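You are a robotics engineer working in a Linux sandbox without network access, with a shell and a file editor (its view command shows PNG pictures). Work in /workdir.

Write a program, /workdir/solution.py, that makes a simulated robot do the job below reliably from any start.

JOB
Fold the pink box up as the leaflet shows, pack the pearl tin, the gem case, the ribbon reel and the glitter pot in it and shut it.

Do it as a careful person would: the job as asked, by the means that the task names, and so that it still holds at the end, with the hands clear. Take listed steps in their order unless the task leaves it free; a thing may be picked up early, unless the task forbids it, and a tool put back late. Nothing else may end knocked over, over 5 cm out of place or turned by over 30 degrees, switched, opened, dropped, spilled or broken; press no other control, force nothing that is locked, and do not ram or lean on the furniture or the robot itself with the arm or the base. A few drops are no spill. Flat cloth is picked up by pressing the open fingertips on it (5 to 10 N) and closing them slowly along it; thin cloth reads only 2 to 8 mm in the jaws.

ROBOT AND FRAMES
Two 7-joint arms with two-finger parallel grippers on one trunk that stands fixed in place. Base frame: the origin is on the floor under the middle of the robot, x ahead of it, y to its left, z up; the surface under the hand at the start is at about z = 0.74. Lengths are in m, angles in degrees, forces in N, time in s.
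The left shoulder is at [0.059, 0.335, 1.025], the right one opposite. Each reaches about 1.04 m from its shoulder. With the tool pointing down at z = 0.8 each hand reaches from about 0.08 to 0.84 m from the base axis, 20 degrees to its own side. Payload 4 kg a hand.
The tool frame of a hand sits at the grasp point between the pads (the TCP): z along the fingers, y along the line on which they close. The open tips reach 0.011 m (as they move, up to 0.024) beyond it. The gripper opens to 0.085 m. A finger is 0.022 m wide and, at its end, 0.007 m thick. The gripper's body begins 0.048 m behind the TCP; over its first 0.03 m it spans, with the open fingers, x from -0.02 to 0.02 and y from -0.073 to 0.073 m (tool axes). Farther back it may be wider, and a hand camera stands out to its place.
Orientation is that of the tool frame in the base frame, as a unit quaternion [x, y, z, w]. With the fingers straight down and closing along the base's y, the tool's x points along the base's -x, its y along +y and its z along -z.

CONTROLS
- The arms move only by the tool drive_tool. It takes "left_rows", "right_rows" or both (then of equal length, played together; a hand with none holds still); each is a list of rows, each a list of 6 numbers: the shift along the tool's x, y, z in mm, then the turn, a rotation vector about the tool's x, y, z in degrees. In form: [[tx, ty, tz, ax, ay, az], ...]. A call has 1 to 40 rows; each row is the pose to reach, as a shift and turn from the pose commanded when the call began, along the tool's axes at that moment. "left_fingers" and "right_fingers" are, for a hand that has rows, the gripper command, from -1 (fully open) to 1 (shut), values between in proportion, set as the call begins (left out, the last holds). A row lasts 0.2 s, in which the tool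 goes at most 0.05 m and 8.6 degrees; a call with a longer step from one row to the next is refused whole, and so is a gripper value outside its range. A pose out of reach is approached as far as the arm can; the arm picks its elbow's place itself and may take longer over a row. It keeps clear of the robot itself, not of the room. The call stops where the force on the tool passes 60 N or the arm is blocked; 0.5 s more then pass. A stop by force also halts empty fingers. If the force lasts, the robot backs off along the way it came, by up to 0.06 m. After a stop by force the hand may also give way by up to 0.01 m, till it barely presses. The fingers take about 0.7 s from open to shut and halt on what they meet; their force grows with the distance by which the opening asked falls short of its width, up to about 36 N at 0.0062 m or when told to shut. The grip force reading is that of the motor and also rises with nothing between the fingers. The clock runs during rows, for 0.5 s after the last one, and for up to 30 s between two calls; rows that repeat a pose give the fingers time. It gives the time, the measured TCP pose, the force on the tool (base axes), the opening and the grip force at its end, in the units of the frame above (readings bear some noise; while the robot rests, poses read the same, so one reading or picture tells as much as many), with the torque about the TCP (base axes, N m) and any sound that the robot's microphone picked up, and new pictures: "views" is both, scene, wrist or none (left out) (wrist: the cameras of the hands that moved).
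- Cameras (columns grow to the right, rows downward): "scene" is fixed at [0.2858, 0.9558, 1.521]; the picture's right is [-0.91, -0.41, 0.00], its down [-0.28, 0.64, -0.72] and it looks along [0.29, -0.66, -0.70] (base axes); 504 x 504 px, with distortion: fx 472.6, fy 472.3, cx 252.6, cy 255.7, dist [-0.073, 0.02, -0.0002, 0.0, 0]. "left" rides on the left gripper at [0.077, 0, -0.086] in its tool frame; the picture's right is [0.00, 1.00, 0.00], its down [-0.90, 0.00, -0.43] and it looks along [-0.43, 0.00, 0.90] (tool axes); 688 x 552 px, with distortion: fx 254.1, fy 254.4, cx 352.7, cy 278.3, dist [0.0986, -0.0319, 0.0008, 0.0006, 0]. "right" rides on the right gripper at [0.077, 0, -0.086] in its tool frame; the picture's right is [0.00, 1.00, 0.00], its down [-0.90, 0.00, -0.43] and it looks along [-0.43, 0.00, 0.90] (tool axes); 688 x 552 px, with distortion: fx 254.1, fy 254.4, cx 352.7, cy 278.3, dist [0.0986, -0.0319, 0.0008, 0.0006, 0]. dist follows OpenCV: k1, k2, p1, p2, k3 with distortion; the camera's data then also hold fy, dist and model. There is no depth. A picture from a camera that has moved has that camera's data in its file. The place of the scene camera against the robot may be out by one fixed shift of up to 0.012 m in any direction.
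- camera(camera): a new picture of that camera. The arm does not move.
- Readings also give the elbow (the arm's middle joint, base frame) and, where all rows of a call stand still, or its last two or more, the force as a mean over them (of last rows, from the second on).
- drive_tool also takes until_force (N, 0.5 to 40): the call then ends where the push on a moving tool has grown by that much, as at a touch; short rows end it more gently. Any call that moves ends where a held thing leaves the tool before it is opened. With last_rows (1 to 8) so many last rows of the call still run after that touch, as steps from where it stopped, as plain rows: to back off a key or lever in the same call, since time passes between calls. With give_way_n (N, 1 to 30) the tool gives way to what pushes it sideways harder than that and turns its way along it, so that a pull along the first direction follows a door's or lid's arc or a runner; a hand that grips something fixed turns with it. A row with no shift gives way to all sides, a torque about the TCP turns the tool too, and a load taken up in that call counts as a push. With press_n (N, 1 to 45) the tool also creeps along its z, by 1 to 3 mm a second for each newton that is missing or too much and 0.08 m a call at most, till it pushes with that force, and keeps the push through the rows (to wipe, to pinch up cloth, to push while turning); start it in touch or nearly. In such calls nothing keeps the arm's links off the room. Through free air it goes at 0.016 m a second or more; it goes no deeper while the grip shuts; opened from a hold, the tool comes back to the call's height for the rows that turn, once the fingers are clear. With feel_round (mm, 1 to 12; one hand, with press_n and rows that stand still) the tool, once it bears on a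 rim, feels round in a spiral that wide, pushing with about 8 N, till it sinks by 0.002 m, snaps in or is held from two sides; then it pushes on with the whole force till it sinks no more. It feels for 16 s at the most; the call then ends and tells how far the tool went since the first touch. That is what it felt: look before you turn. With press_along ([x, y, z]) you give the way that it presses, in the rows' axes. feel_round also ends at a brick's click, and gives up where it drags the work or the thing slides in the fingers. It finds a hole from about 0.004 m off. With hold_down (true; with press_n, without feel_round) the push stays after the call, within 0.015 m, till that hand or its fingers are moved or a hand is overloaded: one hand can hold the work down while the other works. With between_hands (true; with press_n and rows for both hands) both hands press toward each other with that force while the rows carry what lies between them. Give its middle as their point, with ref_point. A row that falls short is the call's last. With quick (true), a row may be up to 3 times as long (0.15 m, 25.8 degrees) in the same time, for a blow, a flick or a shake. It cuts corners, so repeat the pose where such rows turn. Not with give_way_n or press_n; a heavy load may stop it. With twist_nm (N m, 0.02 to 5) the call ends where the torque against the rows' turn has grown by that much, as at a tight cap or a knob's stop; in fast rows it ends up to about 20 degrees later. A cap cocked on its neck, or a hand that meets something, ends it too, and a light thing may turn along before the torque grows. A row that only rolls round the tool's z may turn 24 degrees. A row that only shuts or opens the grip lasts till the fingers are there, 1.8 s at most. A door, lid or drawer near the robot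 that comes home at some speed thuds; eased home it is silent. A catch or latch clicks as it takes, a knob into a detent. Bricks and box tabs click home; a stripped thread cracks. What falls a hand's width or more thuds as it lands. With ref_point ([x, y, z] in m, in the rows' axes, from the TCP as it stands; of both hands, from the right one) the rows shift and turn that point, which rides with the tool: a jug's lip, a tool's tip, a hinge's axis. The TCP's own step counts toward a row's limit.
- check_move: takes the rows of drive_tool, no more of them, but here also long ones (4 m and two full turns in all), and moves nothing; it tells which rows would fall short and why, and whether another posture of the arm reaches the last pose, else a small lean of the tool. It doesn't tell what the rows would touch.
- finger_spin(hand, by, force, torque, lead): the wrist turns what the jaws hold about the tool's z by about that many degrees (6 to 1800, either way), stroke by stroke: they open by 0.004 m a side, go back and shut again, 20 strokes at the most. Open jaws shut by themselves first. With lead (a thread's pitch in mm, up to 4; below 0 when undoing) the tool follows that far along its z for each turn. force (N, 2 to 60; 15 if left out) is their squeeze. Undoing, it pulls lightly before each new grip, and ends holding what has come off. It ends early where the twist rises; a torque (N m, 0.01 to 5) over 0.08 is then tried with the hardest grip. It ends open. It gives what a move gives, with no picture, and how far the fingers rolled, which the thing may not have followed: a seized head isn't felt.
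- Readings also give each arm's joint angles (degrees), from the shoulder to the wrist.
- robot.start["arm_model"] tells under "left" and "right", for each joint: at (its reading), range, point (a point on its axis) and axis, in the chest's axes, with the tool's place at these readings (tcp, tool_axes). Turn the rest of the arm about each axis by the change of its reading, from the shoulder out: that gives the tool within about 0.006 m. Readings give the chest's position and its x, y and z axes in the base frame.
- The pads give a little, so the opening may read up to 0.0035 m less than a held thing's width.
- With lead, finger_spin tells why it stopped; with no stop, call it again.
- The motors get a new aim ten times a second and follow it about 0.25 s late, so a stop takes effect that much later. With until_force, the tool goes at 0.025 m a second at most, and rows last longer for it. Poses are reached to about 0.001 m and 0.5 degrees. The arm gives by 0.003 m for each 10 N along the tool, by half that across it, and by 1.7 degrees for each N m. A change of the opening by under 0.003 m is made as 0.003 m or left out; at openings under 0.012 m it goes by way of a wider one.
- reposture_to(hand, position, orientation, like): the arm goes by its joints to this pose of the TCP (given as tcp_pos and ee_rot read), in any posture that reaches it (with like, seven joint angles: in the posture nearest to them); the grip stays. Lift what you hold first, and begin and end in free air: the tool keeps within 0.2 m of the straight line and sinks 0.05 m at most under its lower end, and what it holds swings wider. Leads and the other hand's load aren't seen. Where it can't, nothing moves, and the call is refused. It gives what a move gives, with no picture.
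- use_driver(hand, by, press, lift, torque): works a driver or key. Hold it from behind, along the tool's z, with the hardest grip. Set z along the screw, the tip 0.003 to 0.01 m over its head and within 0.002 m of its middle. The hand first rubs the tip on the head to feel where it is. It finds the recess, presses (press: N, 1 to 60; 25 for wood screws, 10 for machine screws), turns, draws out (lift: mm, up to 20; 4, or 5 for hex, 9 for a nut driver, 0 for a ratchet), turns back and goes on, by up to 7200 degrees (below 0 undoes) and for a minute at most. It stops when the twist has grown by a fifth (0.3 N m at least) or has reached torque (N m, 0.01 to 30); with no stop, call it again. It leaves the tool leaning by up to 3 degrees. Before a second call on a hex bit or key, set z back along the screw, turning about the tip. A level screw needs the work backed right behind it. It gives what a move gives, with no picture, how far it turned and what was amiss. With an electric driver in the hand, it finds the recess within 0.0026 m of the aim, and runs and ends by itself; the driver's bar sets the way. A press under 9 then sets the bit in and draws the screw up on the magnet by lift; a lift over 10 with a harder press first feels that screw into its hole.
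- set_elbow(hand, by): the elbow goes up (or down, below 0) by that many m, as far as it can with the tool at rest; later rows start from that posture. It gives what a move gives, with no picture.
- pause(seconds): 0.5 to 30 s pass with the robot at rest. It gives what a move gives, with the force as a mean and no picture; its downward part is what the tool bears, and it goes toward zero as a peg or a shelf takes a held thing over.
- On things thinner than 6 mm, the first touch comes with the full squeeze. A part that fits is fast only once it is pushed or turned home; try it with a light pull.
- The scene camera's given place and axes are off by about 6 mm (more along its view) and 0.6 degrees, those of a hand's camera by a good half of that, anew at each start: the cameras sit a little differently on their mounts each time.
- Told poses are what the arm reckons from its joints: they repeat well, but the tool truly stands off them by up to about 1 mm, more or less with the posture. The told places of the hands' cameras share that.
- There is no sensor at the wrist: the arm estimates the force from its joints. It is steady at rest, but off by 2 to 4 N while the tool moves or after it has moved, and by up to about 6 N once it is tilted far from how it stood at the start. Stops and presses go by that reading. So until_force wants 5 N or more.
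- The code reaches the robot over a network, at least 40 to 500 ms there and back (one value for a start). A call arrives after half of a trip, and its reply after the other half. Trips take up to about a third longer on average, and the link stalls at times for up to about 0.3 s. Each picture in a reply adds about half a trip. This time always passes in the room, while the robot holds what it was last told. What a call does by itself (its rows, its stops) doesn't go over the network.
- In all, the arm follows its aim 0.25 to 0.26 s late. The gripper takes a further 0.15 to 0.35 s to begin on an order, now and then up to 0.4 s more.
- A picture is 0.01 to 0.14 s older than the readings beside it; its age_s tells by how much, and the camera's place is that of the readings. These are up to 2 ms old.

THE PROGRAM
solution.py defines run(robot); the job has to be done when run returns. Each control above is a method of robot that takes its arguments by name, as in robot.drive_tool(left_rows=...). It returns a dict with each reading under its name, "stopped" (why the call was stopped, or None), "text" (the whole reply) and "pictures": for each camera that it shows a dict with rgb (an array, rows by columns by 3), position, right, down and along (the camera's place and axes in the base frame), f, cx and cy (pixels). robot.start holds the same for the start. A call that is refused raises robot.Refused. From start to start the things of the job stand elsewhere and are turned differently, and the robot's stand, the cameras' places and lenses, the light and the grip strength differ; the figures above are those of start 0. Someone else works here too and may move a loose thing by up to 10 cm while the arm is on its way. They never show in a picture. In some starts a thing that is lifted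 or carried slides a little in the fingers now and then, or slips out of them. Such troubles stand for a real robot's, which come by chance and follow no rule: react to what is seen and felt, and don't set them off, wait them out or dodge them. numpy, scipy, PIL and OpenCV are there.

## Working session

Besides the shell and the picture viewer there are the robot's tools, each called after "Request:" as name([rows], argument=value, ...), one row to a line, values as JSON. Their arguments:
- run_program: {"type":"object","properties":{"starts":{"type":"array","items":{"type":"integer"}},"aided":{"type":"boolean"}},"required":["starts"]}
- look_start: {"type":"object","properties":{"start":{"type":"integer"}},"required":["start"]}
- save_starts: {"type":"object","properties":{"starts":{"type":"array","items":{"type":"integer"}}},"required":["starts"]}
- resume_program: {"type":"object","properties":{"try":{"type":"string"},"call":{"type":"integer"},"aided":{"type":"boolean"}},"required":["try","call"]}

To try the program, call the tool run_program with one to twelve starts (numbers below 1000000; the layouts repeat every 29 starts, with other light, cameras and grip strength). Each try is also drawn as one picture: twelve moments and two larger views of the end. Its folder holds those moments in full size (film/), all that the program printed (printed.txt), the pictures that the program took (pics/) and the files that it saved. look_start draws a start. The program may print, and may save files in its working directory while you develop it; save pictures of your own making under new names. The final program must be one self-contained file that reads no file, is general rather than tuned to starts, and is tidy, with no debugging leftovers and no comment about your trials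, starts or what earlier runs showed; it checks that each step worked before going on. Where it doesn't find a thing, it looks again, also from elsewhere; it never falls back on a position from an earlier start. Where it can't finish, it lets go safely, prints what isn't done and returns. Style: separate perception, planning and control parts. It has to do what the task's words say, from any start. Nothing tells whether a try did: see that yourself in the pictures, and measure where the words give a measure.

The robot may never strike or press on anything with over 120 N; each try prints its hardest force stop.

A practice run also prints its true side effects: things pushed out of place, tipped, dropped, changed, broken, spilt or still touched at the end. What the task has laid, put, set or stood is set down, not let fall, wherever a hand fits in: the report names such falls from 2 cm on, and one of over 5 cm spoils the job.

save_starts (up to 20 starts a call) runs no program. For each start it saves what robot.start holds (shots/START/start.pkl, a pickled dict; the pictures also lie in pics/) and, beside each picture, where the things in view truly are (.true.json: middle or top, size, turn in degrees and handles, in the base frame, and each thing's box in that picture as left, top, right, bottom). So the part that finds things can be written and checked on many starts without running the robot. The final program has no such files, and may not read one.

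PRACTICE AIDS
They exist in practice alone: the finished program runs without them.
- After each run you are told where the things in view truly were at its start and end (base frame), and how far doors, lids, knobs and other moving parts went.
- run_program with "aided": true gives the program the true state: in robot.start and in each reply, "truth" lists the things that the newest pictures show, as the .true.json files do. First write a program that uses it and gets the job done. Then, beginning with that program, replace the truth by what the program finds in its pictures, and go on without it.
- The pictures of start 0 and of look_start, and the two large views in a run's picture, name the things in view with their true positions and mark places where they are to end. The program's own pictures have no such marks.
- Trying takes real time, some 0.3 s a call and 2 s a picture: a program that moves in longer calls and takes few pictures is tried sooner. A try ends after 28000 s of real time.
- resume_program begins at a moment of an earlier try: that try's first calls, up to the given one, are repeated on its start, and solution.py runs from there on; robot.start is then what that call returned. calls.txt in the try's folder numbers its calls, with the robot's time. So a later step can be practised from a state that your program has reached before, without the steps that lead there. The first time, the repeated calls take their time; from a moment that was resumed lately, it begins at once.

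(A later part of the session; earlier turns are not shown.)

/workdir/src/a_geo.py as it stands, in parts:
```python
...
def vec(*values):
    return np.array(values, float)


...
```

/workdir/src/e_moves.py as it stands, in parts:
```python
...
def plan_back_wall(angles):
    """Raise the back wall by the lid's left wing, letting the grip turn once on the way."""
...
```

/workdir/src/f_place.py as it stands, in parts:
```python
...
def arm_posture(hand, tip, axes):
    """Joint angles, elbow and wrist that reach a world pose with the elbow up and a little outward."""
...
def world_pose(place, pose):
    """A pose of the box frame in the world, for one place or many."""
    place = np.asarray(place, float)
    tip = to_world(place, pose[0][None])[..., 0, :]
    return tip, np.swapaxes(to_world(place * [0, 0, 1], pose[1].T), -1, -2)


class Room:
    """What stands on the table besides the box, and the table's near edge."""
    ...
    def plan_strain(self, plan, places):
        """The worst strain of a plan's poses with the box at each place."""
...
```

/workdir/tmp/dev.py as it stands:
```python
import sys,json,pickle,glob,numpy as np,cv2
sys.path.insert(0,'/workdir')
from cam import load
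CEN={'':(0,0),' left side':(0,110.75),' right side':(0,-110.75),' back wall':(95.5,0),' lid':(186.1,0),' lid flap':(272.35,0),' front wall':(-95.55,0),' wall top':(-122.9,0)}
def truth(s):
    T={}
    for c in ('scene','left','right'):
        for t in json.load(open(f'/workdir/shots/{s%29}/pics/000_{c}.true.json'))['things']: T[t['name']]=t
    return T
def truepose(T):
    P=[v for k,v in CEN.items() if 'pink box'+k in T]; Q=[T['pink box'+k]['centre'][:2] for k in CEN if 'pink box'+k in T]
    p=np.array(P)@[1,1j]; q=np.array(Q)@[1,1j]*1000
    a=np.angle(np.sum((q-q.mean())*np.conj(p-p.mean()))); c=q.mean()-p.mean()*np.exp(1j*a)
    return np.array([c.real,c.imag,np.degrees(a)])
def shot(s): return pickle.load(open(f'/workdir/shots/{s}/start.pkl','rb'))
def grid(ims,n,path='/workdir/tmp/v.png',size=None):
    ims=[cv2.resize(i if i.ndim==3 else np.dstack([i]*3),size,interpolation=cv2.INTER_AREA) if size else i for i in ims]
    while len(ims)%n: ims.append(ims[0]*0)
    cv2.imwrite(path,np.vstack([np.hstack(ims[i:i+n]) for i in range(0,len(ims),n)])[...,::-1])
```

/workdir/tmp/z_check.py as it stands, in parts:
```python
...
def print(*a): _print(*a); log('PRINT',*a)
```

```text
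truly, at the start (base frame, m): pink box middle [0.382, 0.194, 0.741], turned -94.0 degrees; pearl tin middle [0.371, -0.152, 0.754], turned 153.0 degrees; pink box inside top [0.383, 0.194, 0.743], turned -94.0 degrees; gem case middle [0.296, -0.114, 0.754], turned 153.0 degrees; ribbon reel middle [0.409, -0.078, 0.754], turned 153.0 degrees; glitter pot middle [0.335, -0.039, 0.754], turned 153.0 degrees; pink box back wall middle [0.477, 0.187, 0.741], turned to -0.0 degrees (shut 90.0, open 0.0); pink box lid middle [0.567, 0.181, 0.741], turned to 0.0 degrees (shut 90.0, open 0.0); pink box left back ear middle [0.484, 0.298, 0.741], turned to 0.0 degrees (shut 90.0, open 0.0); pink box left lid wing middle [0.577, 0.281, 0.741], turned to 0.0 degrees (shut 90.0, open 0.0); pink box right back ear middle [0.469, 0.077, 0.741], turned to 0.0 degrees (shut 90.0, open 0.0); pink box left side middle [0.389, 0.304, 0.741], turned to 0.0 degrees (shut 90.0, open 0.0); pink box right lid wing middle [0.564, 0.081, 0.741], turned to 0.0 degrees (shut 90.0, open 0.0); pink box lid flap middle [0.653, 0.175, 0.741], turned to 0.0 degrees (shut 90.0, open 0.0); pink box right side middle [0.374, 0.083, 0.741], turned to 0.0 degrees (shut 90.0, open 0.0); supplies tray middle [0.353, -0.096, 0.745], turned 153.0 degrees
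truly, at the end (base frame, m): pink box right lid wing middle [0.415, 0.083, 0.77], turned to 101.0 degrees (shut 90.0, open 0.0); pink box left lid wing middle [0.409, 0.24, 0.77], turned to 101.1 degrees (shut 90.0, open 0.0); pink box right side middle [0.411, 0.075, 0.766], turned to 91.6 degrees (shut 90.0, open 0.0); pink box left side middle [0.405, 0.247, 0.766], turned to 90.3 degrees (shut 90.0, open 0.0); pink box lid middle [0.415, 0.161, 0.787], turned to 94.1 degrees (shut 90.0, open 0.0); pink box back wall middle [0.48, 0.164, 0.766], turned to 87.6 degrees (shut 90.0, open 0.0); pink box wall top middle [0.339, 0.159, 0.79], turned to 84.9 degrees (shut 90.0, open 0.0); pink box lid flap middle [0.347, 0.159, 0.766], turned to 85.5 degrees (shut 90.0, open 0.0); pink box inner wall middle [0.343, 0.159, 0.766], turned to 94.3 degrees (shut 90.0, open 0.0); pink box front wall middle [0.336, 0.159, 0.766], turned to 89.4 degrees (shut 90.0, open 0.0); supplies tray middle [0.353, -0.096, 0.745], turned 153.0 degrees; box leaflet middle [0.809, 0.477, 0.873], turned -101.0 degrees
truly, parts that move: pink box back wall turns from 90 (shut) to 0 (open) degrees: -0 at the start, -0.7 to 90.9 on the way, 87.6 at the end; pink box lid turns from 90 (shut) to 0 (open) degrees: 0 at the start, -0.3 to 94.1 on the way, 94.1 at the end; pink box left back ear turns from 90 (shut) to 0 (open) degrees: 0 at the start, -41.4 to 169 on the way, 90.8 at the end; pink box left lid wing turns from 90 (shut) to 0 (open) degrees: 0 at the start, 0 to 172 on the way, 101.1 at the end; pink box right back ear turns from 90 (shut) to 0 (open) degrees: 0 at the start, -27.9 to 170.9 on the way, 91.9 at the end; pink box left side turns from 90 (shut) to 0 (open) degrees: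 0 at the start, 0 to 149.8 on the way, 90.3 at the end; pink box right lid wing turns from 90 (shut) to 0 (open) degrees: 0 at the start, 0 to 172 on the way, 101 at the end; pink box lid flap turns from 90 (shut) to 0 (open) degrees: 0 at the start, 0 to 101.2 on the way, 85.5 at the end

start 130: the program ran to its end; ended at 1212 s after 494 calls; force stops 0; side effects: none; picture: runs/070_start130/film.png
truly, at the start (base frame, m): pink box middle [0.478, 0.159, 0.741], turned -92.0 degrees; pearl tin middle [0.501, -0.055, 0.754], turned -104.0 degrees; pink box inside top [0.479, 0.159, 0.743], turned -92.0 degrees; gem case middle [0.481, -0.137, 0.754], turned -104.0 degrees; ribbon reel middle [0.42, -0.034, 0.754], turned -104.0 degrees; glitter pot middle [0.399, -0.116, 0.754], turned -104.0 degrees; pink box back wall middle [0.573, 0.157, 0.741], turned to -0.0 degrees (shut 90.0, open 0.0); pink box left side middle [0.481, 0.27, 0.741], turned to 0.0 degrees (shut 90.0, open 0.0); pink box left back ear middle [0.576, 0.267, 0.741], turned to 0.0 degrees (shut 90.0, open 0.0); pink box right side middle [0.474, 0.049, 0.741], turned to 0.0 degrees (shut 90.0, open 0.0); pink box front wall middle [0.382, 0.162, 0.741], turned to -0.0 degrees (shut 90.0, open 0.0); pink box right back ear middle [0.57, 0.046, 0.741], turned to 0.0 degrees (shut 90.0, open 0.0); pink box lid middle [0.664, 0.154, 0.741], turned to 0.0 degrees (shut 90.0, open 0.0); pink box wall top middle [0.354, 0.163, 0.741], turned to -0.0 degrees (shut 90.0, open 0.0); pink box left front ear middle [0.383, 0.273, 0.741], turned to -0.0 degrees (shut 90.0, open 0.0); pink box left lid wing middle [0.67, 0.254, 0.741], turned to 0.0 degrees (shut 90.0, open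 0.0)
truly, at the end (base frame, m): pink box middle [0.418, 0.189, 0.741], turned -90.0 degrees; pink box right lid wing middle [0.422, 0.11, 0.77], turned to 100.3 degrees (shut 90.0, open 0.0); pink box left lid wing middle [0.422, 0.267, 0.77], turned to 101.5 degrees (shut 90.0, open 0.0); pink box right side middle [0.417, 0.103, 0.766], turned to 91.6 degrees (shut 90.0, open 0.0); pink box left side middle [0.418, 0.275, 0.766], turned to 91.2 degrees (shut 90.0, open 0.0); pink box lid middle [0.424, 0.189, 0.788], turned to 93.9 degrees (shut 90.0, open 0.0); pink box back wall middle [0.49, 0.188, 0.766], turned to 87.6 degrees (shut 90.0, open 0.0); pink box wall top middle [0.349, 0.189, 0.79], turned to 87.2 degrees (shut 90.0, open 0.0); pink box lid flap middle [0.357, 0.189, 0.766], turned to 85.8 degrees (shut 90.0, open 0.0); pink box inner wall middle [0.353, 0.189, 0.766], turned to 92.0 degrees (shut 90.0, open 0.0); pink box front wall middle [0.346, 0.189, 0.766], turned to 89.4 degrees (shut 90.0, open 0.0); supplies tray middle [0.45, -0.086, 0.745], turned -104.0 degrees
truly, parts that move: pink box back wall turns from 90 (shut) to 0 (open) degrees: -0 at the start, -0.8 to 91 on the way, 87.6 at the end; pink box left side turns from 90 (shut) to 0 (open) degrees: 0 at the start, 0 to 147.9 on the way, 91.2 at the end; pink box left back ear turns from 90 (shut) to 0 (open) degrees: 0 at the start, -33.3 to 164.6 on the way, 91.4 at the end; pink box right side turns from 90 (shut) to 0 (open) degrees: 0 at the start, 0 to 145.6 on the way, 91.6 at the end; pink box front wall turns from 90 (shut) to 0 (open) degrees: -0 at the start, -0 to 90.6 on the way, 89.4 at the end; pink box right back ear turns from 90 (shut) to 0 (open) degrees: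 0 at the start, -26.5 to 172 on the way, 92.4 at the end; pink box lid turns from 90 (shut) to 0 (open) degrees: 0 at the start, -1 to 93.9 on the way, 93.9 at the end; pink box wall top turns from 90 (shut) to 0 (open) degrees: -0 at the start, -0 to 89.8 on the way, 87.2 at the end
gem case: the right fingers stand at 0 mm and do not hold what they should

start 142: the program ran to its end; ended at 1050 s after 458 calls; force stops 0; side effects: none; picture: runs/070_start142/film.png
truly, at the start (base frame, m): pink box middle [0.412, 0.062, 0.741], turned -103.0 degrees; pearl tin middle [0.354, -0.233, 0.754], turned -171.0 degrees; pink box inside top [0.413, 0.061, 0.743], turned -103.0 degrees; gem case middle [0.271, -0.246, 0.754], turned -171.0 degrees; ribbon reel middle [0.341, -0.15, 0.754], turned -171.0 degrees; glitter pot middle [0.258, -0.163, 0.754], turned -171.0 degrees; pink box right side middle [0.387, -0.046, 0.741], turned to 0.0 degrees (shut 90.0, open 0.0); pink box right front ear middle [0.292, -0.024, 0.741], turned to -0.0 degrees (shut 90.0, open 0.0); pink box front wall middle [0.318, 0.083, 0.741], turned to -0.0 degrees (shut 90.0, open 0.0); pink box wall top middle [0.292, 0.09, 0.741], turned to -0.0 degrees (shut 90.0, open 0.0); pink box right back ear middle [0.48, -0.067, 0.741], turned to 0.0 degrees (shut 90.0, open 0.0); pink box back wall middle [0.505, 0.04, 0.741], turned to -0.0 degrees (shut 90.0, open 0.0); pink box inner wall middle [0.266, 0.096, 0.741], turned to 0.0 degrees (shut 90.0, open 0.0); pink box left side middle [0.437, 0.17, 0.741], turned to 0.0 degrees (shut 90.0, open 0.0); pink box left front ear middle [0.342, 0.191, 0.741], turned to -0.0 degrees (shut 90.0, open 0.0); pink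 box left back ear middle [0.529, 0.148, 0.741], turned to 0.0 degrees (shut 90.0, open 0.0)
truly, at the end (base frame, m): pink box right lid wing middle [0.36, 0.1, 0.77], turned to 100.9 degrees (shut 90.0, open 0.0); pink box left lid wing middle [0.341, 0.256, 0.77], turned to 101.1 degrees (shut 90.0, open 0.0); pink box right side middle [0.357, 0.092, 0.766], turned to 91.6 degrees (shut 90.0, open 0.0); pink box left side middle [0.335, 0.263, 0.766], turned to 89.5 degrees (shut 90.0, open 0.0); pink box lid middle [0.353, 0.178, 0.788], turned to 93.9 degrees (shut 90.0, open 0.0); pink box back wall middle [0.418, 0.186, 0.766], turned to 87.6 degrees (shut 90.0, open 0.0); pink box wall top middle [0.278, 0.169, 0.789], turned to 90.6 degrees (shut 90.0, open 0.0); pink box lid flap middle [0.286, 0.17, 0.766], turned to 85.1 degrees (shut 90.0, open 0.0); pink box inner wall middle [0.282, 0.169, 0.766], turned to 89.2 degrees (shut 90.0, open 0.0); pink box front wall middle [0.275, 0.168, 0.766], turned to 89.4 degrees (shut 90.0, open 0.0); supplies tray middle [0.306, -0.198, 0.745], turned -171.0 degrees
truly, parts that move: pink box right side turns from 90 (shut) to 0 (open) degrees: 0 at the start, 0 to 146.5 on the way, 91.6 at the end; pink box right front ear turns from 90 (shut) to 0 (open) degrees: -0 at the start, -27.9 to 150.8 on the way, 89.6 at the end; pink box front wall turns from 90 (shut) to 0 (open) degrees: -0 at the start, -0.1 to 90.6 on the way, 89.4 at the end; pink box wall top turns from 90 (shut) to 0 (open) degrees: -0 at the start, -0 to 94.1 on the way, 90.6 at the end; pink box right back ear turns from 90 (shut) to 0 (open) degrees: 0 at the start, -27.9 to 172 on the way, 92.6 at the end; pink box back wall turns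 from 90 (shut) to 0 (open) degrees: -0 at the start, -0.4 to 90.9 on the way, 87.6 at the end; pink box inner wall turns from 90 (shut) to 0 (open) degrees: 0 at the start, 0 to 135.1 on the way, 89.2 at the end; pink box left side turns from 90 (shut) to 0 (open) degrees: 0 at the start, 0 to 147.3 on the way, 89.5 at the end

start 143: the program ran to its end; ended at 884 s after 424 calls; force stops 0; side effects: none; picture: runs/070_start143/film.png
truly, at the start (base frame, m): pink box middle [0.419, 0.164, 0.741], turned -117.0 degrees; pearl tin middle [0.466, -0.25, 0.754], turned 165.0 degrees; pink box inside top [0.421, 0.163, 0.743], turned -117.0 degrees; gem case middle [0.385, -0.228, 0.754], turned 165.0 degrees; ribbon reel middle [0.488, -0.169, 0.754], turned 165.0 degrees; glitter pot middle [0.407, -0.147, 0.754], turned 165.0 degrees; supplies tray middle [0.436, -0.199, 0.745], turned 165.0 degrees; pink box back wall middle [0.505, 0.121, 0.741], turned to -0.0 degrees (shut 90.0, open 0.0); pink box front wall middle [0.334, 0.207, 0.741], turned to -0.0 degrees (shut 90.0, open 0.0); pink box left side middle [0.469, 0.263, 0.741], turned to 0.0 degrees (shut 90.0, open 0.0); pink box right side middle [0.37, 0.065, 0.741], turned to 0.0 degrees (shut 90.0, open 0.0); pink box wall top middle [0.309, 0.219, 0.741], turned to -0.0 degrees (shut 90.0, open 0.0); pink box left back ear middle [0.554, 0.22, 0.741], turned to 0.0 degrees (shut 90.0, open 0.0); pink box left front ear middle [0.382, 0.306, 0.741], turned to -0.0 degrees (shut 90.0, open 0.0); pink box right back ear middle [0.455, 0.022, 0.741], turned to 0.0 degrees (shut 90.0, open 0.0); pink box inner wall middle [0.285, 0.231, 0.741], turned to 0.0 degrees (shut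 90.0, open 0.0)
truly, at the end (base frame, m): pink box middle [0.39, 0.157, 0.741], turned -84.0 degrees; pink box left lid wing middle [0.387, 0.236, 0.771], turned to 100.9 degrees (shut 90.0, open 0.0); pink box right lid wing middle [0.402, 0.079, 0.771], turned to 100.2 degrees (shut 90.0, open 0.0); pink box lid middle [0.397, 0.158, 0.788], turned to 93.3 degrees (shut 90.0, open 0.0); pink box left side middle [0.382, 0.243, 0.766], turned to 89.4 degrees (shut 90.0, open 0.0); pink box right side middle [0.399, 0.072, 0.766], turned to 91.6 degrees (shut 90.0, open 0.0); pink box back wall middle [0.463, 0.164, 0.766], turned to 87.6 degrees (shut 90.0, open 0.0); pink box wall top middle [0.322, 0.15, 0.79], turned to 81.5 degrees (shut 90.0, open 0.0); pink box lid flap middle [0.33, 0.151, 0.768], turned to 86.4 degrees (shut 90.0, open 0.0); pink box inner wall middle [0.326, 0.151, 0.767], turned to 97.5 degrees (shut 90.0, open 0.0); pink box front wall middle [0.319, 0.15, 0.766], turned to 89.5 degrees (shut 90.0, open 0.0); supplies tray middle [0.436, -0.199, 0.745], turned 165.0 degrees; box leaflet middle [0.798, 0.449, 0.873], turned -83.0 degrees
truly, parts that move: pink box back wall turns from 90 (shut) to 0 (open) degrees: -0 at the start, -0.7 to 90.9 on the way, 87.6 at the end; pink box front wall turns from 90 (shut) to 0 (open) degrees: -0 at the start, -0 to 90.6 on the way, 89.5 at the end; pink box left side turns from 90 (shut) to 0 (open) degrees: 0 at the start, 0 to 146.6 on the way, 89.4 at the end; pink box right side turns from 90 (shut) to 0 (open) degrees: 0 at the start, 0 to 146.6 on the way, 91.6 at the end; pink box wall top turns from 90 (shut) to 0 (open) degrees: -0 at the start, -0 to 81.9 on the way, 81.5 at the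 end; pink box left back ear turns from 90 (shut) to 0 (open) degrees: 0 at the start, -27.9 to 170 on the way, 90.4 at the end; pink box left front ear turns from 90 (shut) to 0 (open) degrees: -0 at the start, -27.9 to 148.2 on the way, 89.6 at the end; pink box right back ear turns from 90 (shut) to 0 (open) degrees: 0 at the start, -27.9 to 171 on the way, 92.2 at the end

start 144: the program ran to its end; ended at 902 s after 443 calls; force stops 0; side effects: none; picture: runs/070_start144/film.png
truly, at the start (base frame, m): pink box middle [0.489, 0.061, 0.741], turned -121.0 degrees; pearl tin middle [0.397, -0.222, 0.754], turned -169.0 degrees; pink box inside top [0.491, 0.06, 0.743], turned -121.0 degrees; gem case middle [0.314, -0.237, 0.754], turned -169.0 degrees; ribbon reel middle [0.381, -0.139, 0.754], turned -169.0 degrees; glitter pot middle [0.299, -0.155, 0.754], turned -169.0 degrees; pink box front wall middle [0.407, 0.11, 0.741], turned to -0.0 degrees (shut 90.0, open 0.0); pink box wall top middle [0.383, 0.124, 0.741], turned to -0.0 degrees (shut 90.0, open 0.0); pink box right side middle [0.433, -0.034, 0.741], turned to 0.0 degrees (shut 90.0, open 0.0); pink box right front ear middle [0.349, 0.016, 0.741], turned to -0.0 degrees (shut 90.0, open 0.0); pink box inner wall middle [0.36, 0.138, 0.741], turned to 0.0 degrees (shut 90.0, open 0.0); pink box back wall middle [0.572, 0.013, 0.741], turned to -0.0 degrees (shut 90.0, open 0.0); pink box left side middle [0.546, 0.157, 0.741], turned to 0.0 degrees (shut 90.0, open 0.0); pink box left front ear middle [0.462, 0.206, 0.741], turned to -0.0 degrees (shut 90.0, open 0.0); pink box right back ear middle [0.515, -0.082, 0.741], turned to 0.0 degrees (shut 90.0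, open 0.0); pink box left back ear middle [0.627, 0.108, 0.741], turned to 0.0 degrees (shut 90.0, open 0.0)
truly, at the end (base frame, m): pink box left lid wing middle [0.395, 0.222, 0.77], turned to 99.9 degrees (shut 90.0, open 0.0); pink box right lid wing middle [0.379, 0.066, 0.77], turned to 100.6 degrees (shut 90.0, open 0.0); pink box right side middle [0.374, 0.059, 0.766], turned to 91.6 degrees (shut 90.0, open 0.0); pink box left side middle [0.391, 0.231, 0.766], turned to 89.5 degrees (shut 90.0, open 0.0); pink box lid middle [0.389, 0.144, 0.788], turned to 93.7 degrees (shut 90.0, open 0.0); pink box back wall middle [0.454, 0.137, 0.766], turned to 87.6 degrees (shut 90.0, open 0.0); pink box wall top middle [0.314, 0.151, 0.79], turned to 81.3 degrees (shut 90.0, open 0.0); pink box inner wall middle [0.318, 0.151, 0.767], turned to 97.8 degrees (shut 90.0, open 0.0); pink box front wall middle [0.311, 0.152, 0.766], turned to 89.5 degrees (shut 90.0, open 0.0); supplies tray middle [0.348, -0.188, 0.745], turned -169.0 degrees; box leaflet middle [0.719, 0.485, 0.873], turned -79.0 degrees
truly, parts that move: pink box front wall turns from 90 (shut) to 0 (open) degrees: -0 at the start, -0 to 90.6 on the way, 89.5 at the end; pink box wall top turns from 90 (shut) to 0 (open) degrees: -0 at the start, -0 to 81.6 on the way, 81.3 at the end; pink box right side turns from 90 (shut) to 0 (open) degrees: 0 at the start, 0 to 145.9 on the way, 91.6 at the end; pink box right front ear turns from 90 (shut) to 0 (open) degrees: -0 at the start, -27.4 to 147.5 on the way, 89.6 at the end; pink box inner wall turns from 90 (shut) to 0 (open) degrees: 0 at the start, 0 to 125.1 on the way, 97.8 at the end; pink box back wall turns from 90 (shut) to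 0 (open) degrees: -0 at the start, -0.3 to 90.8 on the way, 87.6 at the end; pink box left side turns from 90 (shut) to 0 (open) degrees: 0 at the start, 0 to 145.2 on the way, 89.5 at the end; pink box left front ear turns from 90 (shut) to 0 (open) degrees: -0 at the start, -25.5 to 149.5 on the way, 89.6 at the end

start 134: the program ran to its end; ended at 988 s after 487 calls; force stops 0; side effects: none; picture: runs/070_start134/film.png
truly, at the start (base frame, m): pink box middle [0.456, 0.265, 0.741], turned -39.0 degrees; pearl tin middle [0.415, 0.03, 0.754], turned -85.0 degrees; pink box inside top [0.457, 0.267, 0.743], turned -39.0 degrees; gem case middle [0.422, -0.053, 0.754], turned -85.0 degrees; ribbon reel middle [0.332, 0.023, 0.754], turned -85.0 degrees; glitter pot middle [0.339, -0.06, 0.754], turned -85.0 degrees; supplies tray middle [0.377, -0.015, 0.745], turned -85.0 degrees; pink box back wall middle [0.516, 0.34, 0.741], turned to -0.0 degrees (shut 90.0, open 0.0); pink box left back ear middle [0.429, 0.409, 0.741], turned to 0.0 degrees (shut 90.0, open 0.0); pink box lid middle [0.572, 0.411, 0.741], turned to 0.0 degrees (shut 90.0, open 0.0); pink box left lid wing middle [0.496, 0.476, 0.741], turned to 0.0 degrees (shut 90.0, open 0.0); pink box right front ear middle [0.481, 0.12, 0.741], turned to -0.0 degrees (shut 90.0, open 0.0); pink box left side middle [0.37, 0.335, 0.741], turned to 0.0 degrees (shut 90.0, open 0.0); pink box right back ear middle [0.602, 0.27, 0.741], turned to 0.0 degrees (shut 90.0, open 0.0); pink box right lid wing middle [0.652, 0.35, 0.741], turned to 0.0 degrees (shut 90.0, open 0.0); pink box lid flap middle [0.626, 0.478, 0.741], turned to 0.0 degrees (shut 90.0, open 0.0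)
truly, at the end (base frame, m): pink box right lid wing middle [0.409, 0.127, 0.769], turned to 100.6 degrees (shut 90.0, open 0.0); pink box left lid wing middle [0.406, 0.284, 0.77], turned to 101.0 degrees (shut 90.0, open 0.0); pink box right side middle [0.404, 0.119, 0.766], turned to 91.6 degrees (shut 90.0, open 0.0); pink box left side middle [0.402, 0.292, 0.766], turned to 89.6 degrees (shut 90.0, open 0.0); pink box lid middle [0.41, 0.205, 0.787], turned to 94.2 degrees (shut 90.0, open 0.0); pink box back wall middle [0.476, 0.206, 0.766], turned to 87.6 degrees (shut 90.0, open 0.0); pink box wall top middle [0.335, 0.204, 0.79], turned to 84.3 degrees (shut 90.0, open 0.0); pink box lid flap middle [0.343, 0.204, 0.766], turned to 85.6 degrees (shut 90.0, open 0.0); pink box inner wall middle [0.338, 0.204, 0.767], turned to 94.8 degrees (shut 90.0, open 0.0); pink box front wall middle [0.331, 0.204, 0.766], turned to 89.4 degrees (shut 90.0, open 0.0); supplies tray middle [0.379, -0.018, 0.745], turned -87.0 degrees
truly, parts that move: pink box back wall turns from 90 (shut) to 0 (open) degrees: -0 at the start, -0.6 to 90.9 on the way, 87.6 at the end; pink box left back ear turns from 90 (shut) to 0 (open) degrees: 0 at the start, -25.5 to 167.7 on the way, 90.6 at the end; pink box lid turns from 90 (shut) to 0 (open) degrees: 0 at the start, -0.2 to 94.2 on the way, 94.2 at the end; pink box left lid wing turns from 90 (shut) to 0 (open) degrees: 0 at the start, 0 to 172 on the way, 101 at the end; pink box right front ear turns from 90 (shut) to 0 (open) degrees: -0 at the start, -27.9 to 149 on the way, 89.6 at the end; pink box left side turns from 90 (shut) to 0 (open) degrees: 0 at the start, 0 to 145.2 on the way, 89.6 at the end; pink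 box right back ear turns from 90 (shut) to 0 (open) degrees: 0 at the start, -27.9 to 172 on the way, 92.5 at the end; pink box right lid wing turns from 90 (shut) to 0 (open) degrees: 0 at the start, 0 to 172 on the way, 100.6 at the end
pearl tin: something is in the fingers' way

start 140: the program ran to its end; ended at 970 s after 429 calls; force stops 0; side effects: none; picture: runs/070_start140/film.png
truly, at the start (base frame, m): pink box middle [0.571, 0.126, 0.741], turned 40.0 degrees; pearl tin middle [0.531, -0.19, 0.754], turned -110.0 degrees; pink box inside top [0.57, 0.127, 0.743], turned 40.0 degrees; gem case middle [0.502, -0.269, 0.754], turned -110.0 degrees; ribbon reel middle [0.452, -0.161, 0.754], turned -110.0 degrees; glitter pot middle [0.423, -0.24, 0.754], turned -110.0 degrees; supplies tray middle [0.477, -0.215, 0.745], turned -110.0 degrees; pink box left back ear middle [0.425, 0.126, 0.741], turned to 0.0 degrees (shut 90.0, open 0.0); pink box left lid wing middle [0.372, 0.204, 0.741], turned to 0.0 degrees (shut 90.0, open 0.0); pink box back wall middle [0.509, 0.198, 0.741], turned to -0.0 degrees (shut 90.0, open 0.0); pink box left side middle [0.487, 0.054, 0.741], turned to 0.0 degrees (shut 90.0, open 0.0); pink box lid middle [0.45, 0.267, 0.741], turned to -0.0 degrees (shut 90.0, open 0.0); pink box left front ear middle [0.55, -0.02, 0.741], turned to -0.0 degrees (shut 90.0, open 0.0); pink box lid flap middle [0.394, 0.333, 0.741], turned to 0.0 degrees (shut 90.0, open 0.0); pink box right back ear middle [0.593, 0.27, 0.741], turned to 0.0 degrees (shut 90.0, open 0.0); pink box right lid wing middle [0.524, 0.335, 0.741], turned to 0.0 degrees (shut 90.0, open 0.0)
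truly, at the end (base frame, m): pink box right lid wing middle [0.441, 0.129, 0.769], turned to 100.6 degrees (shut 90.0, open 0.0); pink box left lid wing middle [0.426, 0.285, 0.77], turned to 100.9 degrees (shut 90.0, open 0.0); pink box right side middle [0.437, 0.121, 0.766], turned to 91.6 degrees (shut 90.0, open 0.0); pink box left side middle [0.421, 0.293, 0.766], turned to 89.5 degrees (shut 90.0, open 0.0); pink box lid middle [0.436, 0.207, 0.787], turned to 94.2 degrees (shut 90.0, open 0.0); pink box back wall middle [0.501, 0.214, 0.766], turned to 87.5 degrees (shut 90.0, open 0.0); pink box wall top middle [0.36, 0.2, 0.79], turned to 84.5 degrees (shut 90.0, open 0.0); pink box lid flap middle [0.369, 0.201, 0.766], turned to 85.1 degrees (shut 90.0, open 0.0); pink box inner wall middle [0.364, 0.201, 0.767], turned to 95.0 degrees (shut 90.0, open 0.0); pink box front wall middle [0.357, 0.2, 0.766], turned to 89.4 degrees (shut 90.0, open 0.0); supplies tray middle [0.477, -0.215, 0.745], turned -110.0 degrees
truly, parts that move: pink box left back ear turns from 90 (shut) to 0 (open) degrees: 0 at the start, -22.8 to 169 on the way, 89.6 at the end; pink box left lid wing turns from 90 (shut) to 0 (open) degrees: 0 at the start, 0 to 172 on the way, 100.9 at the end; pink box back wall turns from 90 (shut) to 0 (open) degrees: -0 at the start, -0.3 to 90.9 on the way, 87.5 at the end; pink box left side turns from 90 (shut) to 0 (open) degrees: 0 at the start, 0 to 144.2 on the way, 89.5 at the end; pink box lid turns from 90 (shut) to 0 (open) degrees: -0 at the start, -0.4 to 94.2 on the way, 94.2 at the end; pink box left front ear turns from 90 (shut) to 0 (open) degrees: -0 at the start, -22.8 to 149.3 on the way, 89.6 at the end; pink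 box lid flap turns from 90 (shut) to 0 (open) degrees: 0 at the start, 0 to 98.1 on the way, 85.1 at the end; pink box right back ear turns from 90 (shut) to 0 (open) degrees: 0 at the start, -27.9 to 170.3 on the way, 90.1 at the end

start 137: the program ran to its end; ended at 810 s after 361 calls; force stops 0; side effects: none; picture: runs/070_start137/film.png
truly, at the start (base frame, m): pink box middle [0.442, 0.052, 0.742], turned 28.0 degrees; pearl tin middle [0.42, -0.19, 0.754], turned -120.0 degrees; pink box inside top [0.441, 0.053, 0.743], turned 28.0 degrees; gem case middle [0.377, -0.262, 0.754], turned -120.0 degrees; ribbon reel middle [0.347, -0.147, 0.754], turned -120.0 degrees; glitter pot middle [0.305, -0.22, 0.754], turned -120.0 degrees; pink box left side middle [0.344, 0.001, 0.742], turned to -0.0 degrees (shut 90.0, open 0.0); pink box left back ear middle [0.3, 0.085, 0.741], turned to 0.0 degrees (shut 90.0, open 0.0); pink box back wall middle [0.398, 0.137, 0.742], turned to 0.0 degrees (shut 90.0, open 0.0); pink box left front ear middle [0.389, -0.086, 0.742], turned to -0.0 degrees (shut 90.0, open 0.0); pink box front wall middle [0.486, -0.033, 0.742], turned to -0.0 degrees (shut 90.0, open 0.0); pink box wall top middle [0.499, -0.057, 0.741], turned to 0.0 degrees (shut 90.0, open 0.0); pink box left lid wing middle [0.266, 0.173, 0.742], turned to 0.0 degrees (shut 90.0, open 0.0); pink box inner wall middle [0.511, -0.081, 0.741], turned to 0.0 degrees (shut 90.0, open 0.0); pink box right side middle [0.54, 0.103, 0.742], turned to -0.0 degrees (shut 90.0, open 0.0); pink box lid middle [0.356, 0.217, 0.742], turned to -0.0 degrees (shut 90.0, open 0.0)
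truly, at the end (base frame, m): pink box middle [0.41, 0.146, 0.778], turned -37.0 degrees; pearl tin middle [0.42, -0.19, 0.754], turned -120.0 degrees; pink box inside top [0.411, 0.147, 0.778], turned -37.0 degrees; gem case middle [0.377, -0.262, 0.754], turned -120.0 degrees; ribbon reel middle [0.347, -0.147, 0.754], turned -120.0 degrees; glitter pot middle [0.305, -0.22, 0.754], turned -120.0 degrees; pink box wall top middle [0.389, 0.118, 0.855], turned to 81.0 degrees (shut 90.0, open 0.0); pink box inner wall middle [0.384, 0.112, 0.833], turned to 98.0 degrees (shut 90.0, open 0.0); pink box front wall middle [0.38, 0.106, 0.836], turned to 89.5 degrees (shut 90.0, open 0.0); pink box left side middle [0.348, 0.208, 0.799], turned to 88.8 degrees (shut 90.0, open 0.0); pink box left back ear middle [0.402, 0.235, 0.767], turned to 101.4 degrees (shut 90.0, open 0.0); pink box right side middle [0.487, 0.103, 0.799], turned to 88.8 degrees (shut 90.0, open 0.0); pink box right back ear middle [0.498, 0.163, 0.767], turned to 100.5 degrees (shut 90.0, open 0.0); pink box left lid wing middle [0.449, 0.34, 0.759], turned to 78.2 degrees (shut 90.0, open 0.0); pink box back wall middle [0.461, 0.214, 0.741], turned to 30.7 degrees (shut 90.0, open 0.0); pink box lid middle [0.516, 0.286, 0.742], turned to 0.1 degrees (shut 90.0, open 0.0)
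truly, parts that move: pink box left side turns from 90 (shut) to 0 (open) degrees: -0 at the start, -0 to 144.2 on the way, 88.8 at the end; pink box left back ear turns from 90 (shut) to 0 (open) degrees: 0 at the start, -22.7 to 171.2 on the way, 101.4 at the end; pink box back wall turns from 90 (shut) to 0 (open) degrees: 0 at the start, -0.7 to 75.5 on the way, 30.7 at the end; pink box left front ear turns from 90 (shut) to 0 (open) degrees: -0 at the start, -22.7 to 152.3 on the way, 89.6 at the end; pink box front wall turns from 90 (shut) to 0 (open) degrees: -0 at the start, -0 to 90.6 on the way, 89.5 at the end; pink box wall top turns from 90 (shut) to 0 (open) degrees: 0 at the start, 0 to 81.3 on the way, 81 at the end; pink box left lid wing turns from 90 (shut) to 0 (open) degrees: 0 at the start, 0 to 172 on the way, 78.2 at the end; pink box inner wall turns from 90 (shut) to 0 (open) degrees: 0 at the start, 0 to 126.1 on the way, 98 at the end
raise the back wall: left hand out of reach, approached as far as the arm can: row 1 (row 1: joint 4 at its end (1 is at the shoulder); short by 0.009 m and 3.0 deg
Giving up: the box is not to be seen. Not done: raise the back wall, pack the supplies, shut the lid

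start 119: the program ran to its end; ended at 694 s after 332 calls; force stops 0; side effects: kit box left dust is still touched; picture: runs/070_start119/film.png
truly, at the start (base frame, m): pink box middle [0.473, 0.016, 0.741], turned -86.0 degrees; pearl tin middle [0.479, -0.29, 0.754], turned 172.0 degrees; pink box inside top [0.474, 0.016, 0.743], turned -86.0 degrees; gem case middle [0.396, -0.278, 0.754], turned 172.0 degrees; ribbon reel middle [0.491, -0.207, 0.754], turned 172.0 degrees; glitter pot middle [0.408, -0.195, 0.754], turned 172.0 degrees; supplies tray middle [0.444, -0.242, 0.745], turned 172.0 degrees; pink box left side middle [0.465, 0.127, 0.741], turned to 0.0 degrees (shut 90.0, open 0.0); pink box front wall middle [0.377, 0.01, 0.741], turned to -0.0 degrees (shut 90.0, open 0.0); pink box left front ear middle [0.368, 0.12, 0.741], turned to -0.0 degrees (shut 90.0, open 0.0); pink box wall top middle [0.35, 0.008, 0.741], turned to -0.0 degrees (shut 90.0, open 0.0); pink box back wall middle [0.568, 0.022, 0.741], turned to -0.0 degrees (shut 90.0, open 0.0); pink box left back ear middle [0.56, 0.133, 0.741], turned to 0.0 degrees (shut 90.0, open 0.0); pink box inner wall middle [0.323, 0.006, 0.741], turned to 0.0 degrees (shut 90.0, open 0.0); pink box right side middle [0.48, -0.094, 0.741], turned to 0.0 degrees (shut 90.0, open 0.0); pink box right front ear middle [0.383, -0.101, 0.741], turned to -0.0 degrees (shut 90.0, open 0.0)
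truly, at the end (base frame, m): pink box middle [0.313, 0.162, 0.833], turned -64.0 degrees; pearl tin middle [0.479, -0.29, 0.754], turned 172.0 degrees; pink box inside top [0.314, 0.162, 0.835], turned -64.0 degrees; gem case middle [0.396, -0.278, 0.754], turned 172.0 degrees; ribbon reel middle [0.491, -0.207, 0.754], turned 172.0 degrees; glitter pot middle [0.408, -0.195, 0.754], turned 172.0 degrees; pink box left lid wing middle [0.405, 0.244, 0.997], turned to 56.5 degrees (shut 90.0, open 0.0); pink box lid middle [0.45, 0.176, 0.952], turned to -3.2 degrees (shut 90.0, open 0.0); pink box lid flap middle [0.494, 0.168, 1.019], turned to 47.1 degrees (shut 90.0, open 0.0); pink box left back ear middle [0.335, 0.214, 0.904], turned to 100.7 degrees (shut 90.0, open 0.0); pink box back wall middle [0.39, 0.177, 0.884], turned to 26.7 degrees (shut 90.0, open 0.0); pink box right lid wing middle [0.473, 0.101, 0.935], turned to 101.0 degrees (shut 90.0, open 0.0); pink box left side middle [0.27, 0.222, 0.885], turned to 88.9 degrees (shut 90.0, open 0.0); pink box right back ear middle [0.384, 0.113, 0.859], turned to 101.9 degrees (shut 90.0, open 0.0); pink box right side middle [0.341, 0.077, 0.82], turned to 88.9 degrees (shut 90.0, open 0.0); pink box wall top middle [0.239, 0.122, 0.84], turned to 83.5 degrees (shut 90.0, open 0.0)
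truly, parts that move: pink box left side turns from 90 (shut) to 0 (open) degrees: 0 at the start, 0 to 146.7 on the way, 88.9 at the end; pink box front wall turns from 90 (shut) to 0 (open) degrees: -0 at the start, -0.1 to 90.6 on the way, 89.4 at the end; pink box left front ear turns from 90 (shut) to 0 (open) degrees: -0 at the start, -28 to 147.5 on the way, 89.6 at the end; pink box wall top turns from 90 (shut) to 0 (open) degrees: -0 at the start, -0 to 84.2 on the way, 83.5 at the end; pink box back wall turns from 90 (shut) to 0 (open) degrees: -0 at the start, -0.7 to 74.6 on the way, 26.7 at the end; pink box left back ear turns from 90 (shut) to 0 (open) degrees: 0 at the start, -27.9 to 170 on the way, 100.7 at the end; pink box inner wall turns from 90 (shut) to 0 (open) degrees: 0 at the start, 0 to 124.3 on the way, 95.5 at the end; pink box right side turns from 90 (shut) to 0 (open) degrees: 0 at the start, 0 to 146.7 on the way, 88.9 at the end
raise the back wall: left hand out of reach, approached as far as the arm can: row 1 (row 1: joint 4 at its end (1 is at the shoulder); short by 0.013 m and 5.0 deg
Giving up: the box is not to be seen. Not done: raise the back wall, pack the supplies, shut the lid
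```

```bash
cd /workdir; for s in 137 119; do echo == $s; tail -12 runs/070_start$s/log.txt | cut -c1-330; done; for s in 121 130 134 142 123; do echo == $s; grep -B2 -A2 "PRINT\|STOP\|REACH\|moved" runs/070_start$s/log.txt | cut -c1-260; done
```

```text
== 137
642s 28 look [366 117 -22] err  q0.62 RW 100/999 
697s 30 look [365 119 -22] err  q0.62 FLAP 44/999 
736s REACH drive_tool ['left hand out of reach, approached as far as the arm can: row 22 (row 22: joint 4 at its end (1 is at the shoulder); short by 0.004 m and 2.0 degrees)'] [[76.0, 24.0, 60.0, 145.0, 38.0, -20.0, -54.0], [53.0, 37.0, -27.0, 117.0, 71.0, 31.0, 21.0]]
736s REACH drive_tool ['left hand out of reach, approached as far as the arm can: row 1 (row 1: joint 4 at its end (1 is at the shoulder); short by 0.009 m and 3.0 degrees)'] [[76.0, 24.0, 59.0, 145.0, 38.0, -20.0, -54.0], [53.0, 37.0, -27.0, 117.0, 71.0, 31.0, 21.0]]
736s PRINT raise the back wall: left hand out of reach, approached as far as the arm can: row 1 (row 1: joint 4 at its end (1 is at the shoulder); short by 0.009 m and 3.0 deg
758s 32 look [500  -9 -52] err  q0.10 BW -7/999 
764s STOP drive_tool stopped in row 3 (left hand): the held thing left the tool; the commanded pose is now the measured one
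768s 33 look [485 241 -21] err  q0.15 BW 51/999 
781s 34 look [414 184 -40] err  q0.20 BW 70/999 
794s 35 look [428 169 -37] err  q0.12 BW 72/999 
809s 36 look [484 241 -21] err  q0.16 BW 55/999 
809s PRINT Giving up: the box is not to be seen. Not done: raise the back wall, pack the supplies, shut the lid
== 119
502s 24 look [350 120 -21] err  q0.69 LW 100/999 
536s 26 look [352 122 -21] err  q0.64 RW 100/999 
586s 28 look [352 124 -21] err  q0.64 FLAP 47/999 
623s REACH drive_tool ['left hand out of reach, approached as far as the arm can: row 22 (row 22: joint 4 at its end (1 is at the shoulder); short by 0.008 m and 3.0 degrees)'] [[80.0, 23.0, 62.0, 145.0, 44.0, -16.0, -61.0], [54.0, 37.0, -29.0, 117.0, 71.0, 33.0, 21.0]]
623s REACH drive_tool ['left hand out of reach, approached as far as the arm can: row 1 (row 1: joint 4 at its end (1 is at the shoulder); short by 0.013 m and 5.0 degrees)'] [[80.0, 23.0, 62.0, 145.0, 44.0, -16.0, -61.0], [54.0, 37.0, -29.0, 117.0, 71.0, 33.0, 21.0]]
623s PRINT raise the back wall: left hand out of reach, approached as far as the arm can: row 1 (row 1: joint 4 at its end (1 is at the shoulder); short by 0.013 m and 5.0 deg
645s 30 look [475 193 -58] err  q0.06 BW 72/999 
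655s 31 look [306 133 -34] err  q0.14 BW 73/999 
668s 32 look [503 191   4] err  q0.14 BW 44/999 
681s 33 look [279 260  13] err  q0.15 BW 76/999 
694s 34 look [316 124 -12] err  q0.13 BW 72/999 
694s PRINT Giving up: the box is not to be seen. Not done: raise the back wall, pack the supplies, shut the lid
== 121
187s 10 look [569 169  -7] err  q0.79 LFE 77/999 
208s 12 look [570 169  -7] err  q0.78 RFE 70/999 
254s PRINT crease the inner wall: the right fingers stand at 0 mm and do not hold what they should
270s 14 look [572 168  -7] err  q0.78 FW 1/999 IW 0/999 clicks 0
334s 16 look [574 167  -7] err  q0.78 FW 21/999 IW 49/999 clicks 0
== 130
979s 40 supplies pea[28 31] gem[  75 -319] rib[  11 -219] gli[  -8 -299]
989s 41 near 12 gem case [3. 0.]
996s PRINT gem case: the right fingers stand at 0 mm and do not hold what they should
1009s 43 supplies pea[28 31] gem[  74 -257] rib[  12 -219] gli[  -8 -299]
1018s 44 near 12 gem case [ 2. -1.]
== 134
472s 20 look [456 284   5] err  q0.69 LBE 74/999 
511s 22 look [457 286   5] err  q0.69 LBE 104/999 
524s STOP reposture_to stopped (right hand): the arm was blocked (upper arm on something outside); the commanded pose is now the meas
550s 24 look [398 197   0] err  q0.66  
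585s 26 look [398 197   0] err  q0.71 RBE 102/999 
--
656s 30 look [402 202   0] err  q0.62 RW 101/999 
691s 32 look [402 203   0] err  q0.61 FLAP 45/999 
730s REACH drive_tool ['left hand out of reach, approached as far as the arm can: row 23 (row 23: joint 4 at its end (1 is at the shoulder); short by 0.005 m and 2.0 degrees)'] [[-5.0, 21.0, -36.0, 145.0, 114.0, 37.0, -144.0], [53.0, 38.0, -14.0, 108.0, 41.0, 
769s 34 look [403 203   0] err  q0.63 BW 38/999 
784s 36 supplies pea[  19 -175] gem[  23 -259] rib[ -65 -182] gli[ -61 -264]
787s 37 near 12 pearl tin [ 1. -1.]
791s PRINT pearl tin: something is in the fingers' way
797s 39 supplies pea[   0 -202] gem[  23 -260] rib[ -65 -182] gli[ -61 -264]
800s 40 near 12 pearl tin [0. 2.]
== 142
954s 51 look [347 174   6] err  q0.56 BW 48/999 LID 27/999 FLAP 47/999 
964s 52 look [346 175   5] err  q0.56 BW 47/999 LID 28/999 FLAP 76/999 
1024s STOP drive_tool stopped in row 11 (left hand): the held thing left the tool; the commanded pose is now the measured one
1049s 54 look [347 177   7] err  q0.77 BW 87/999 LID 94/999 FLAP 86/999 
== 123
312s 14 look [476  81  -2] err  q0.79 FW 21/999 IW 49/999 clicks 0
391s 16 look [481  79  -3] err  q0.85 FW 54/999 WT 43/999 IW 70/999 clicks 0
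419s STOP drive_tool stopped in row 4 (right hand): the held thing left the tool; the commanded pose is now the measured one
458s 18 look [482  78  -3] err  q0.72 FW 91/999 WT 86/999 IW 92/999 clicks 2
496s 20 look [483  80  -3] err  q0.70 LBE 104/999 
--
898s 50 supplies pea[28 31] gem[ 28 -37] rib[-28  32] gli[-28 -37]
910s 51 look [415 202  -3] err  q0.66  
965s STOP drive_tool stopped in row 9 (left hand): the held thing left the tool; the commanded pose is now the measured one
987s 53 look [416 204  -1] err  q0.83 BW 88/999 LID 93/999 FLAP 86/999 
```

View /workdir/runs/070_start119/film.png

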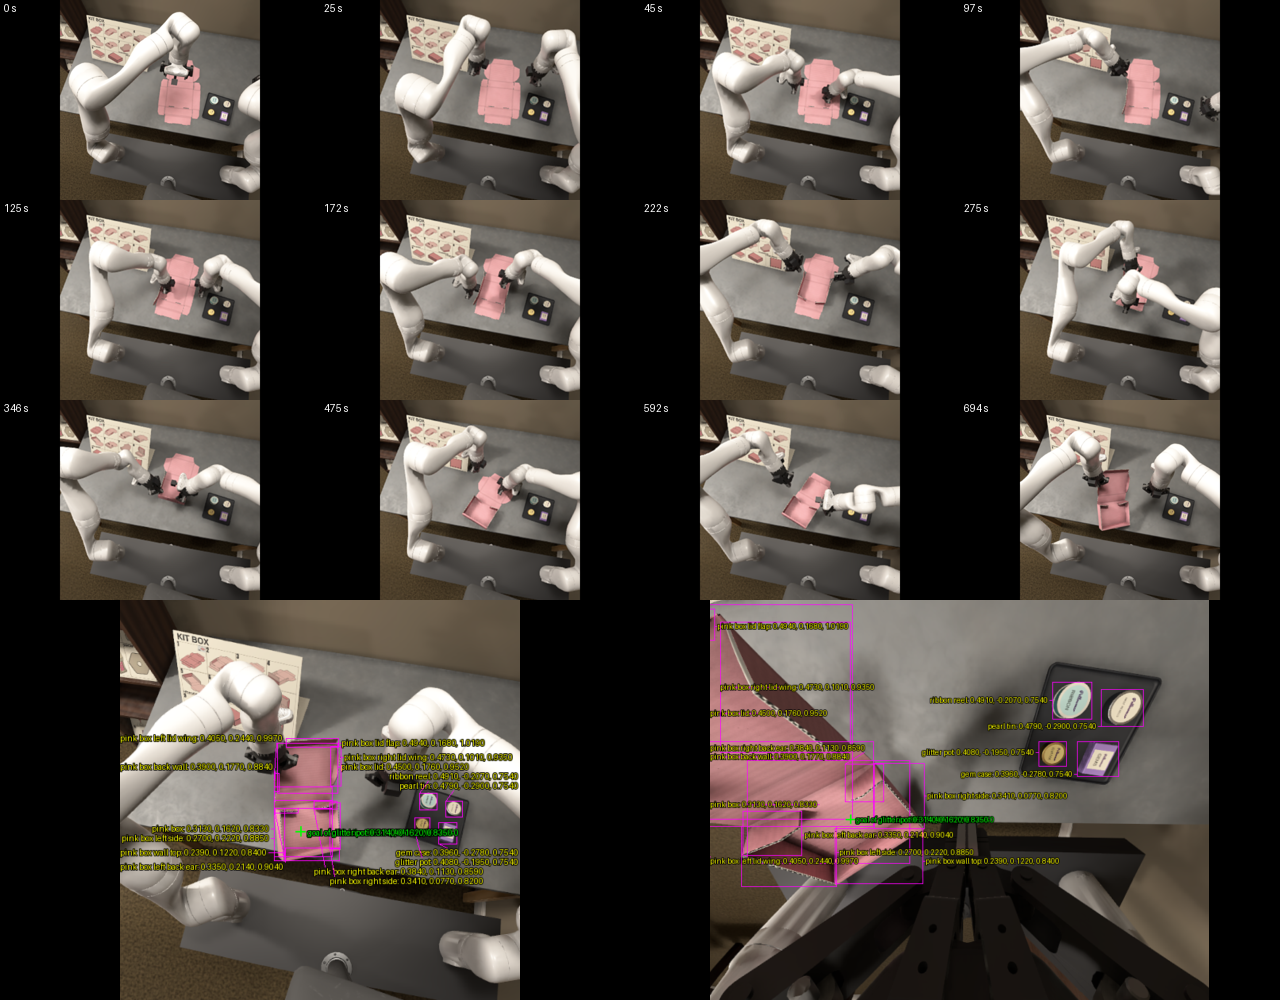

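```bash
cd /workdir; cat > tmp/t_bw.py <<'EOF'
exec(open('/workdir/tmp/parts.py').read())
for s in (137,119,134,142,118):
    st=[eval(l) for l in open(f'runs/070_start{s}/states.txt')]
    S=[x for x in st if 'raise the back' in x[1]][0]
    place=vec(*S[2]); room=Room(vec(*S[4][0]),vec(*S[4][1]),S[4][2])
    plan=plan_back_wall(S[3])
    print(s,np.round(place),'strain',room.plan_strain(plan,place[None]))
    for m in plan['fold']:
        for h,path in m.paths.items():
            if h=='left' and len(path)>5: print('  q4',[int(arm_posture(h,*world_pose(place,p))[0][3]) for p in path])
EOF
OMP_NUM_THREADS=1 python3 tmp/t_bw.py; cat runs/070_start142/log.txt | tail -14 | cut -c1-250; grep -n "STOP" runs/070_start134/log.txt | cut -c1-400
```

```text
137 [365. 119. -22.] strain [0.]
  q4 [54, 65, 75, 84, 93, 102, 110, 118, 126, 134, 121, 107, 93, 84]
  q4 [48, 61, 72, 82, 92, 101, 110, 119, 127, 136, 144, 147]
119 [352. 124. -21.] strain [0.5]
  q4 [59, 69, 78, 87, 96, 104, 112, 120, 128, 136, 123, 110, 96, 87]
  q4 [54, 65, 76, 86, 95, 104, 113, 121, 130, 138, 146, 149]
134 [402. 203.  -0.] strain [0.]
  q4 [59, 69, 78, 87, 96, 104, 112, 119, 127, 134, 122, 109, 96, 87]
  q4 [54, 66, 76, 86, 95, 104, 112, 121, 129, 137, 145, 148]
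142 [411. 171.   3.] strain [0.]
  q4 [55, 66, 75, 84, 93, 101, 109, 116, 124, 130, 119, 106, 93, 84]
  q4 [51, 63, 74, 83, 93, 101, 110, 118, 126, 134, 141, 143]
118 [415. 176.  -0.] strain [0.]
  q4 [53, 64, 74, 83, 92, 100, 108, 116, 124, 131, 119, 106, 92, 83]
  q4 [48, 61, 72, 82, 91, 100, 109, 118, 126, 134, 142, 144]
775s 37 near 12 gem case [-1.  0.]
781s 38 near 30 gem case [1. 1.]
806s 40 supplies pea[29 31] gem[ 27 -40] rib[ -86 -316] gli[-169 -326]
810s 41 near 12 ribbon reel [-1. -1.]
816s 42 near 30 ribbon reel [-1.  0.]
833s 44 supplies pea[28 31] gem[ 27 -40] rib[-30  31] gli[-169 -326]
838s 45 near 12 glitter pot [0. 1.]
844s 46 near 30 glitter pot None
862s 48 supplies pea[28 31] gem[ 26 -40] rib[-30  31] gli[-33 -37]
874s 49 look [411 171   3] err  q0.63  
954s 51 look [347 174   6] err  q0.56 BW 48/999 LID 27/999 FLAP 47/999 
964s 52 look [346 175   5] err  q0.56 BW 47/999 LID 28/999 FLAP 76/999 
1024s STOP drive_tool stopped in row 11 (left hand): the held thing left the tool; the commanded pose is now the measured one
1049s 54 look [347 177   7] err  q0.77 BW 87/999 LID 94/999 FLAP 86/999 
13:524s STOP reposture_to stopped (right hand): the arm was blocked (upper arm on something outside); the commanded pose is now the meas
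```

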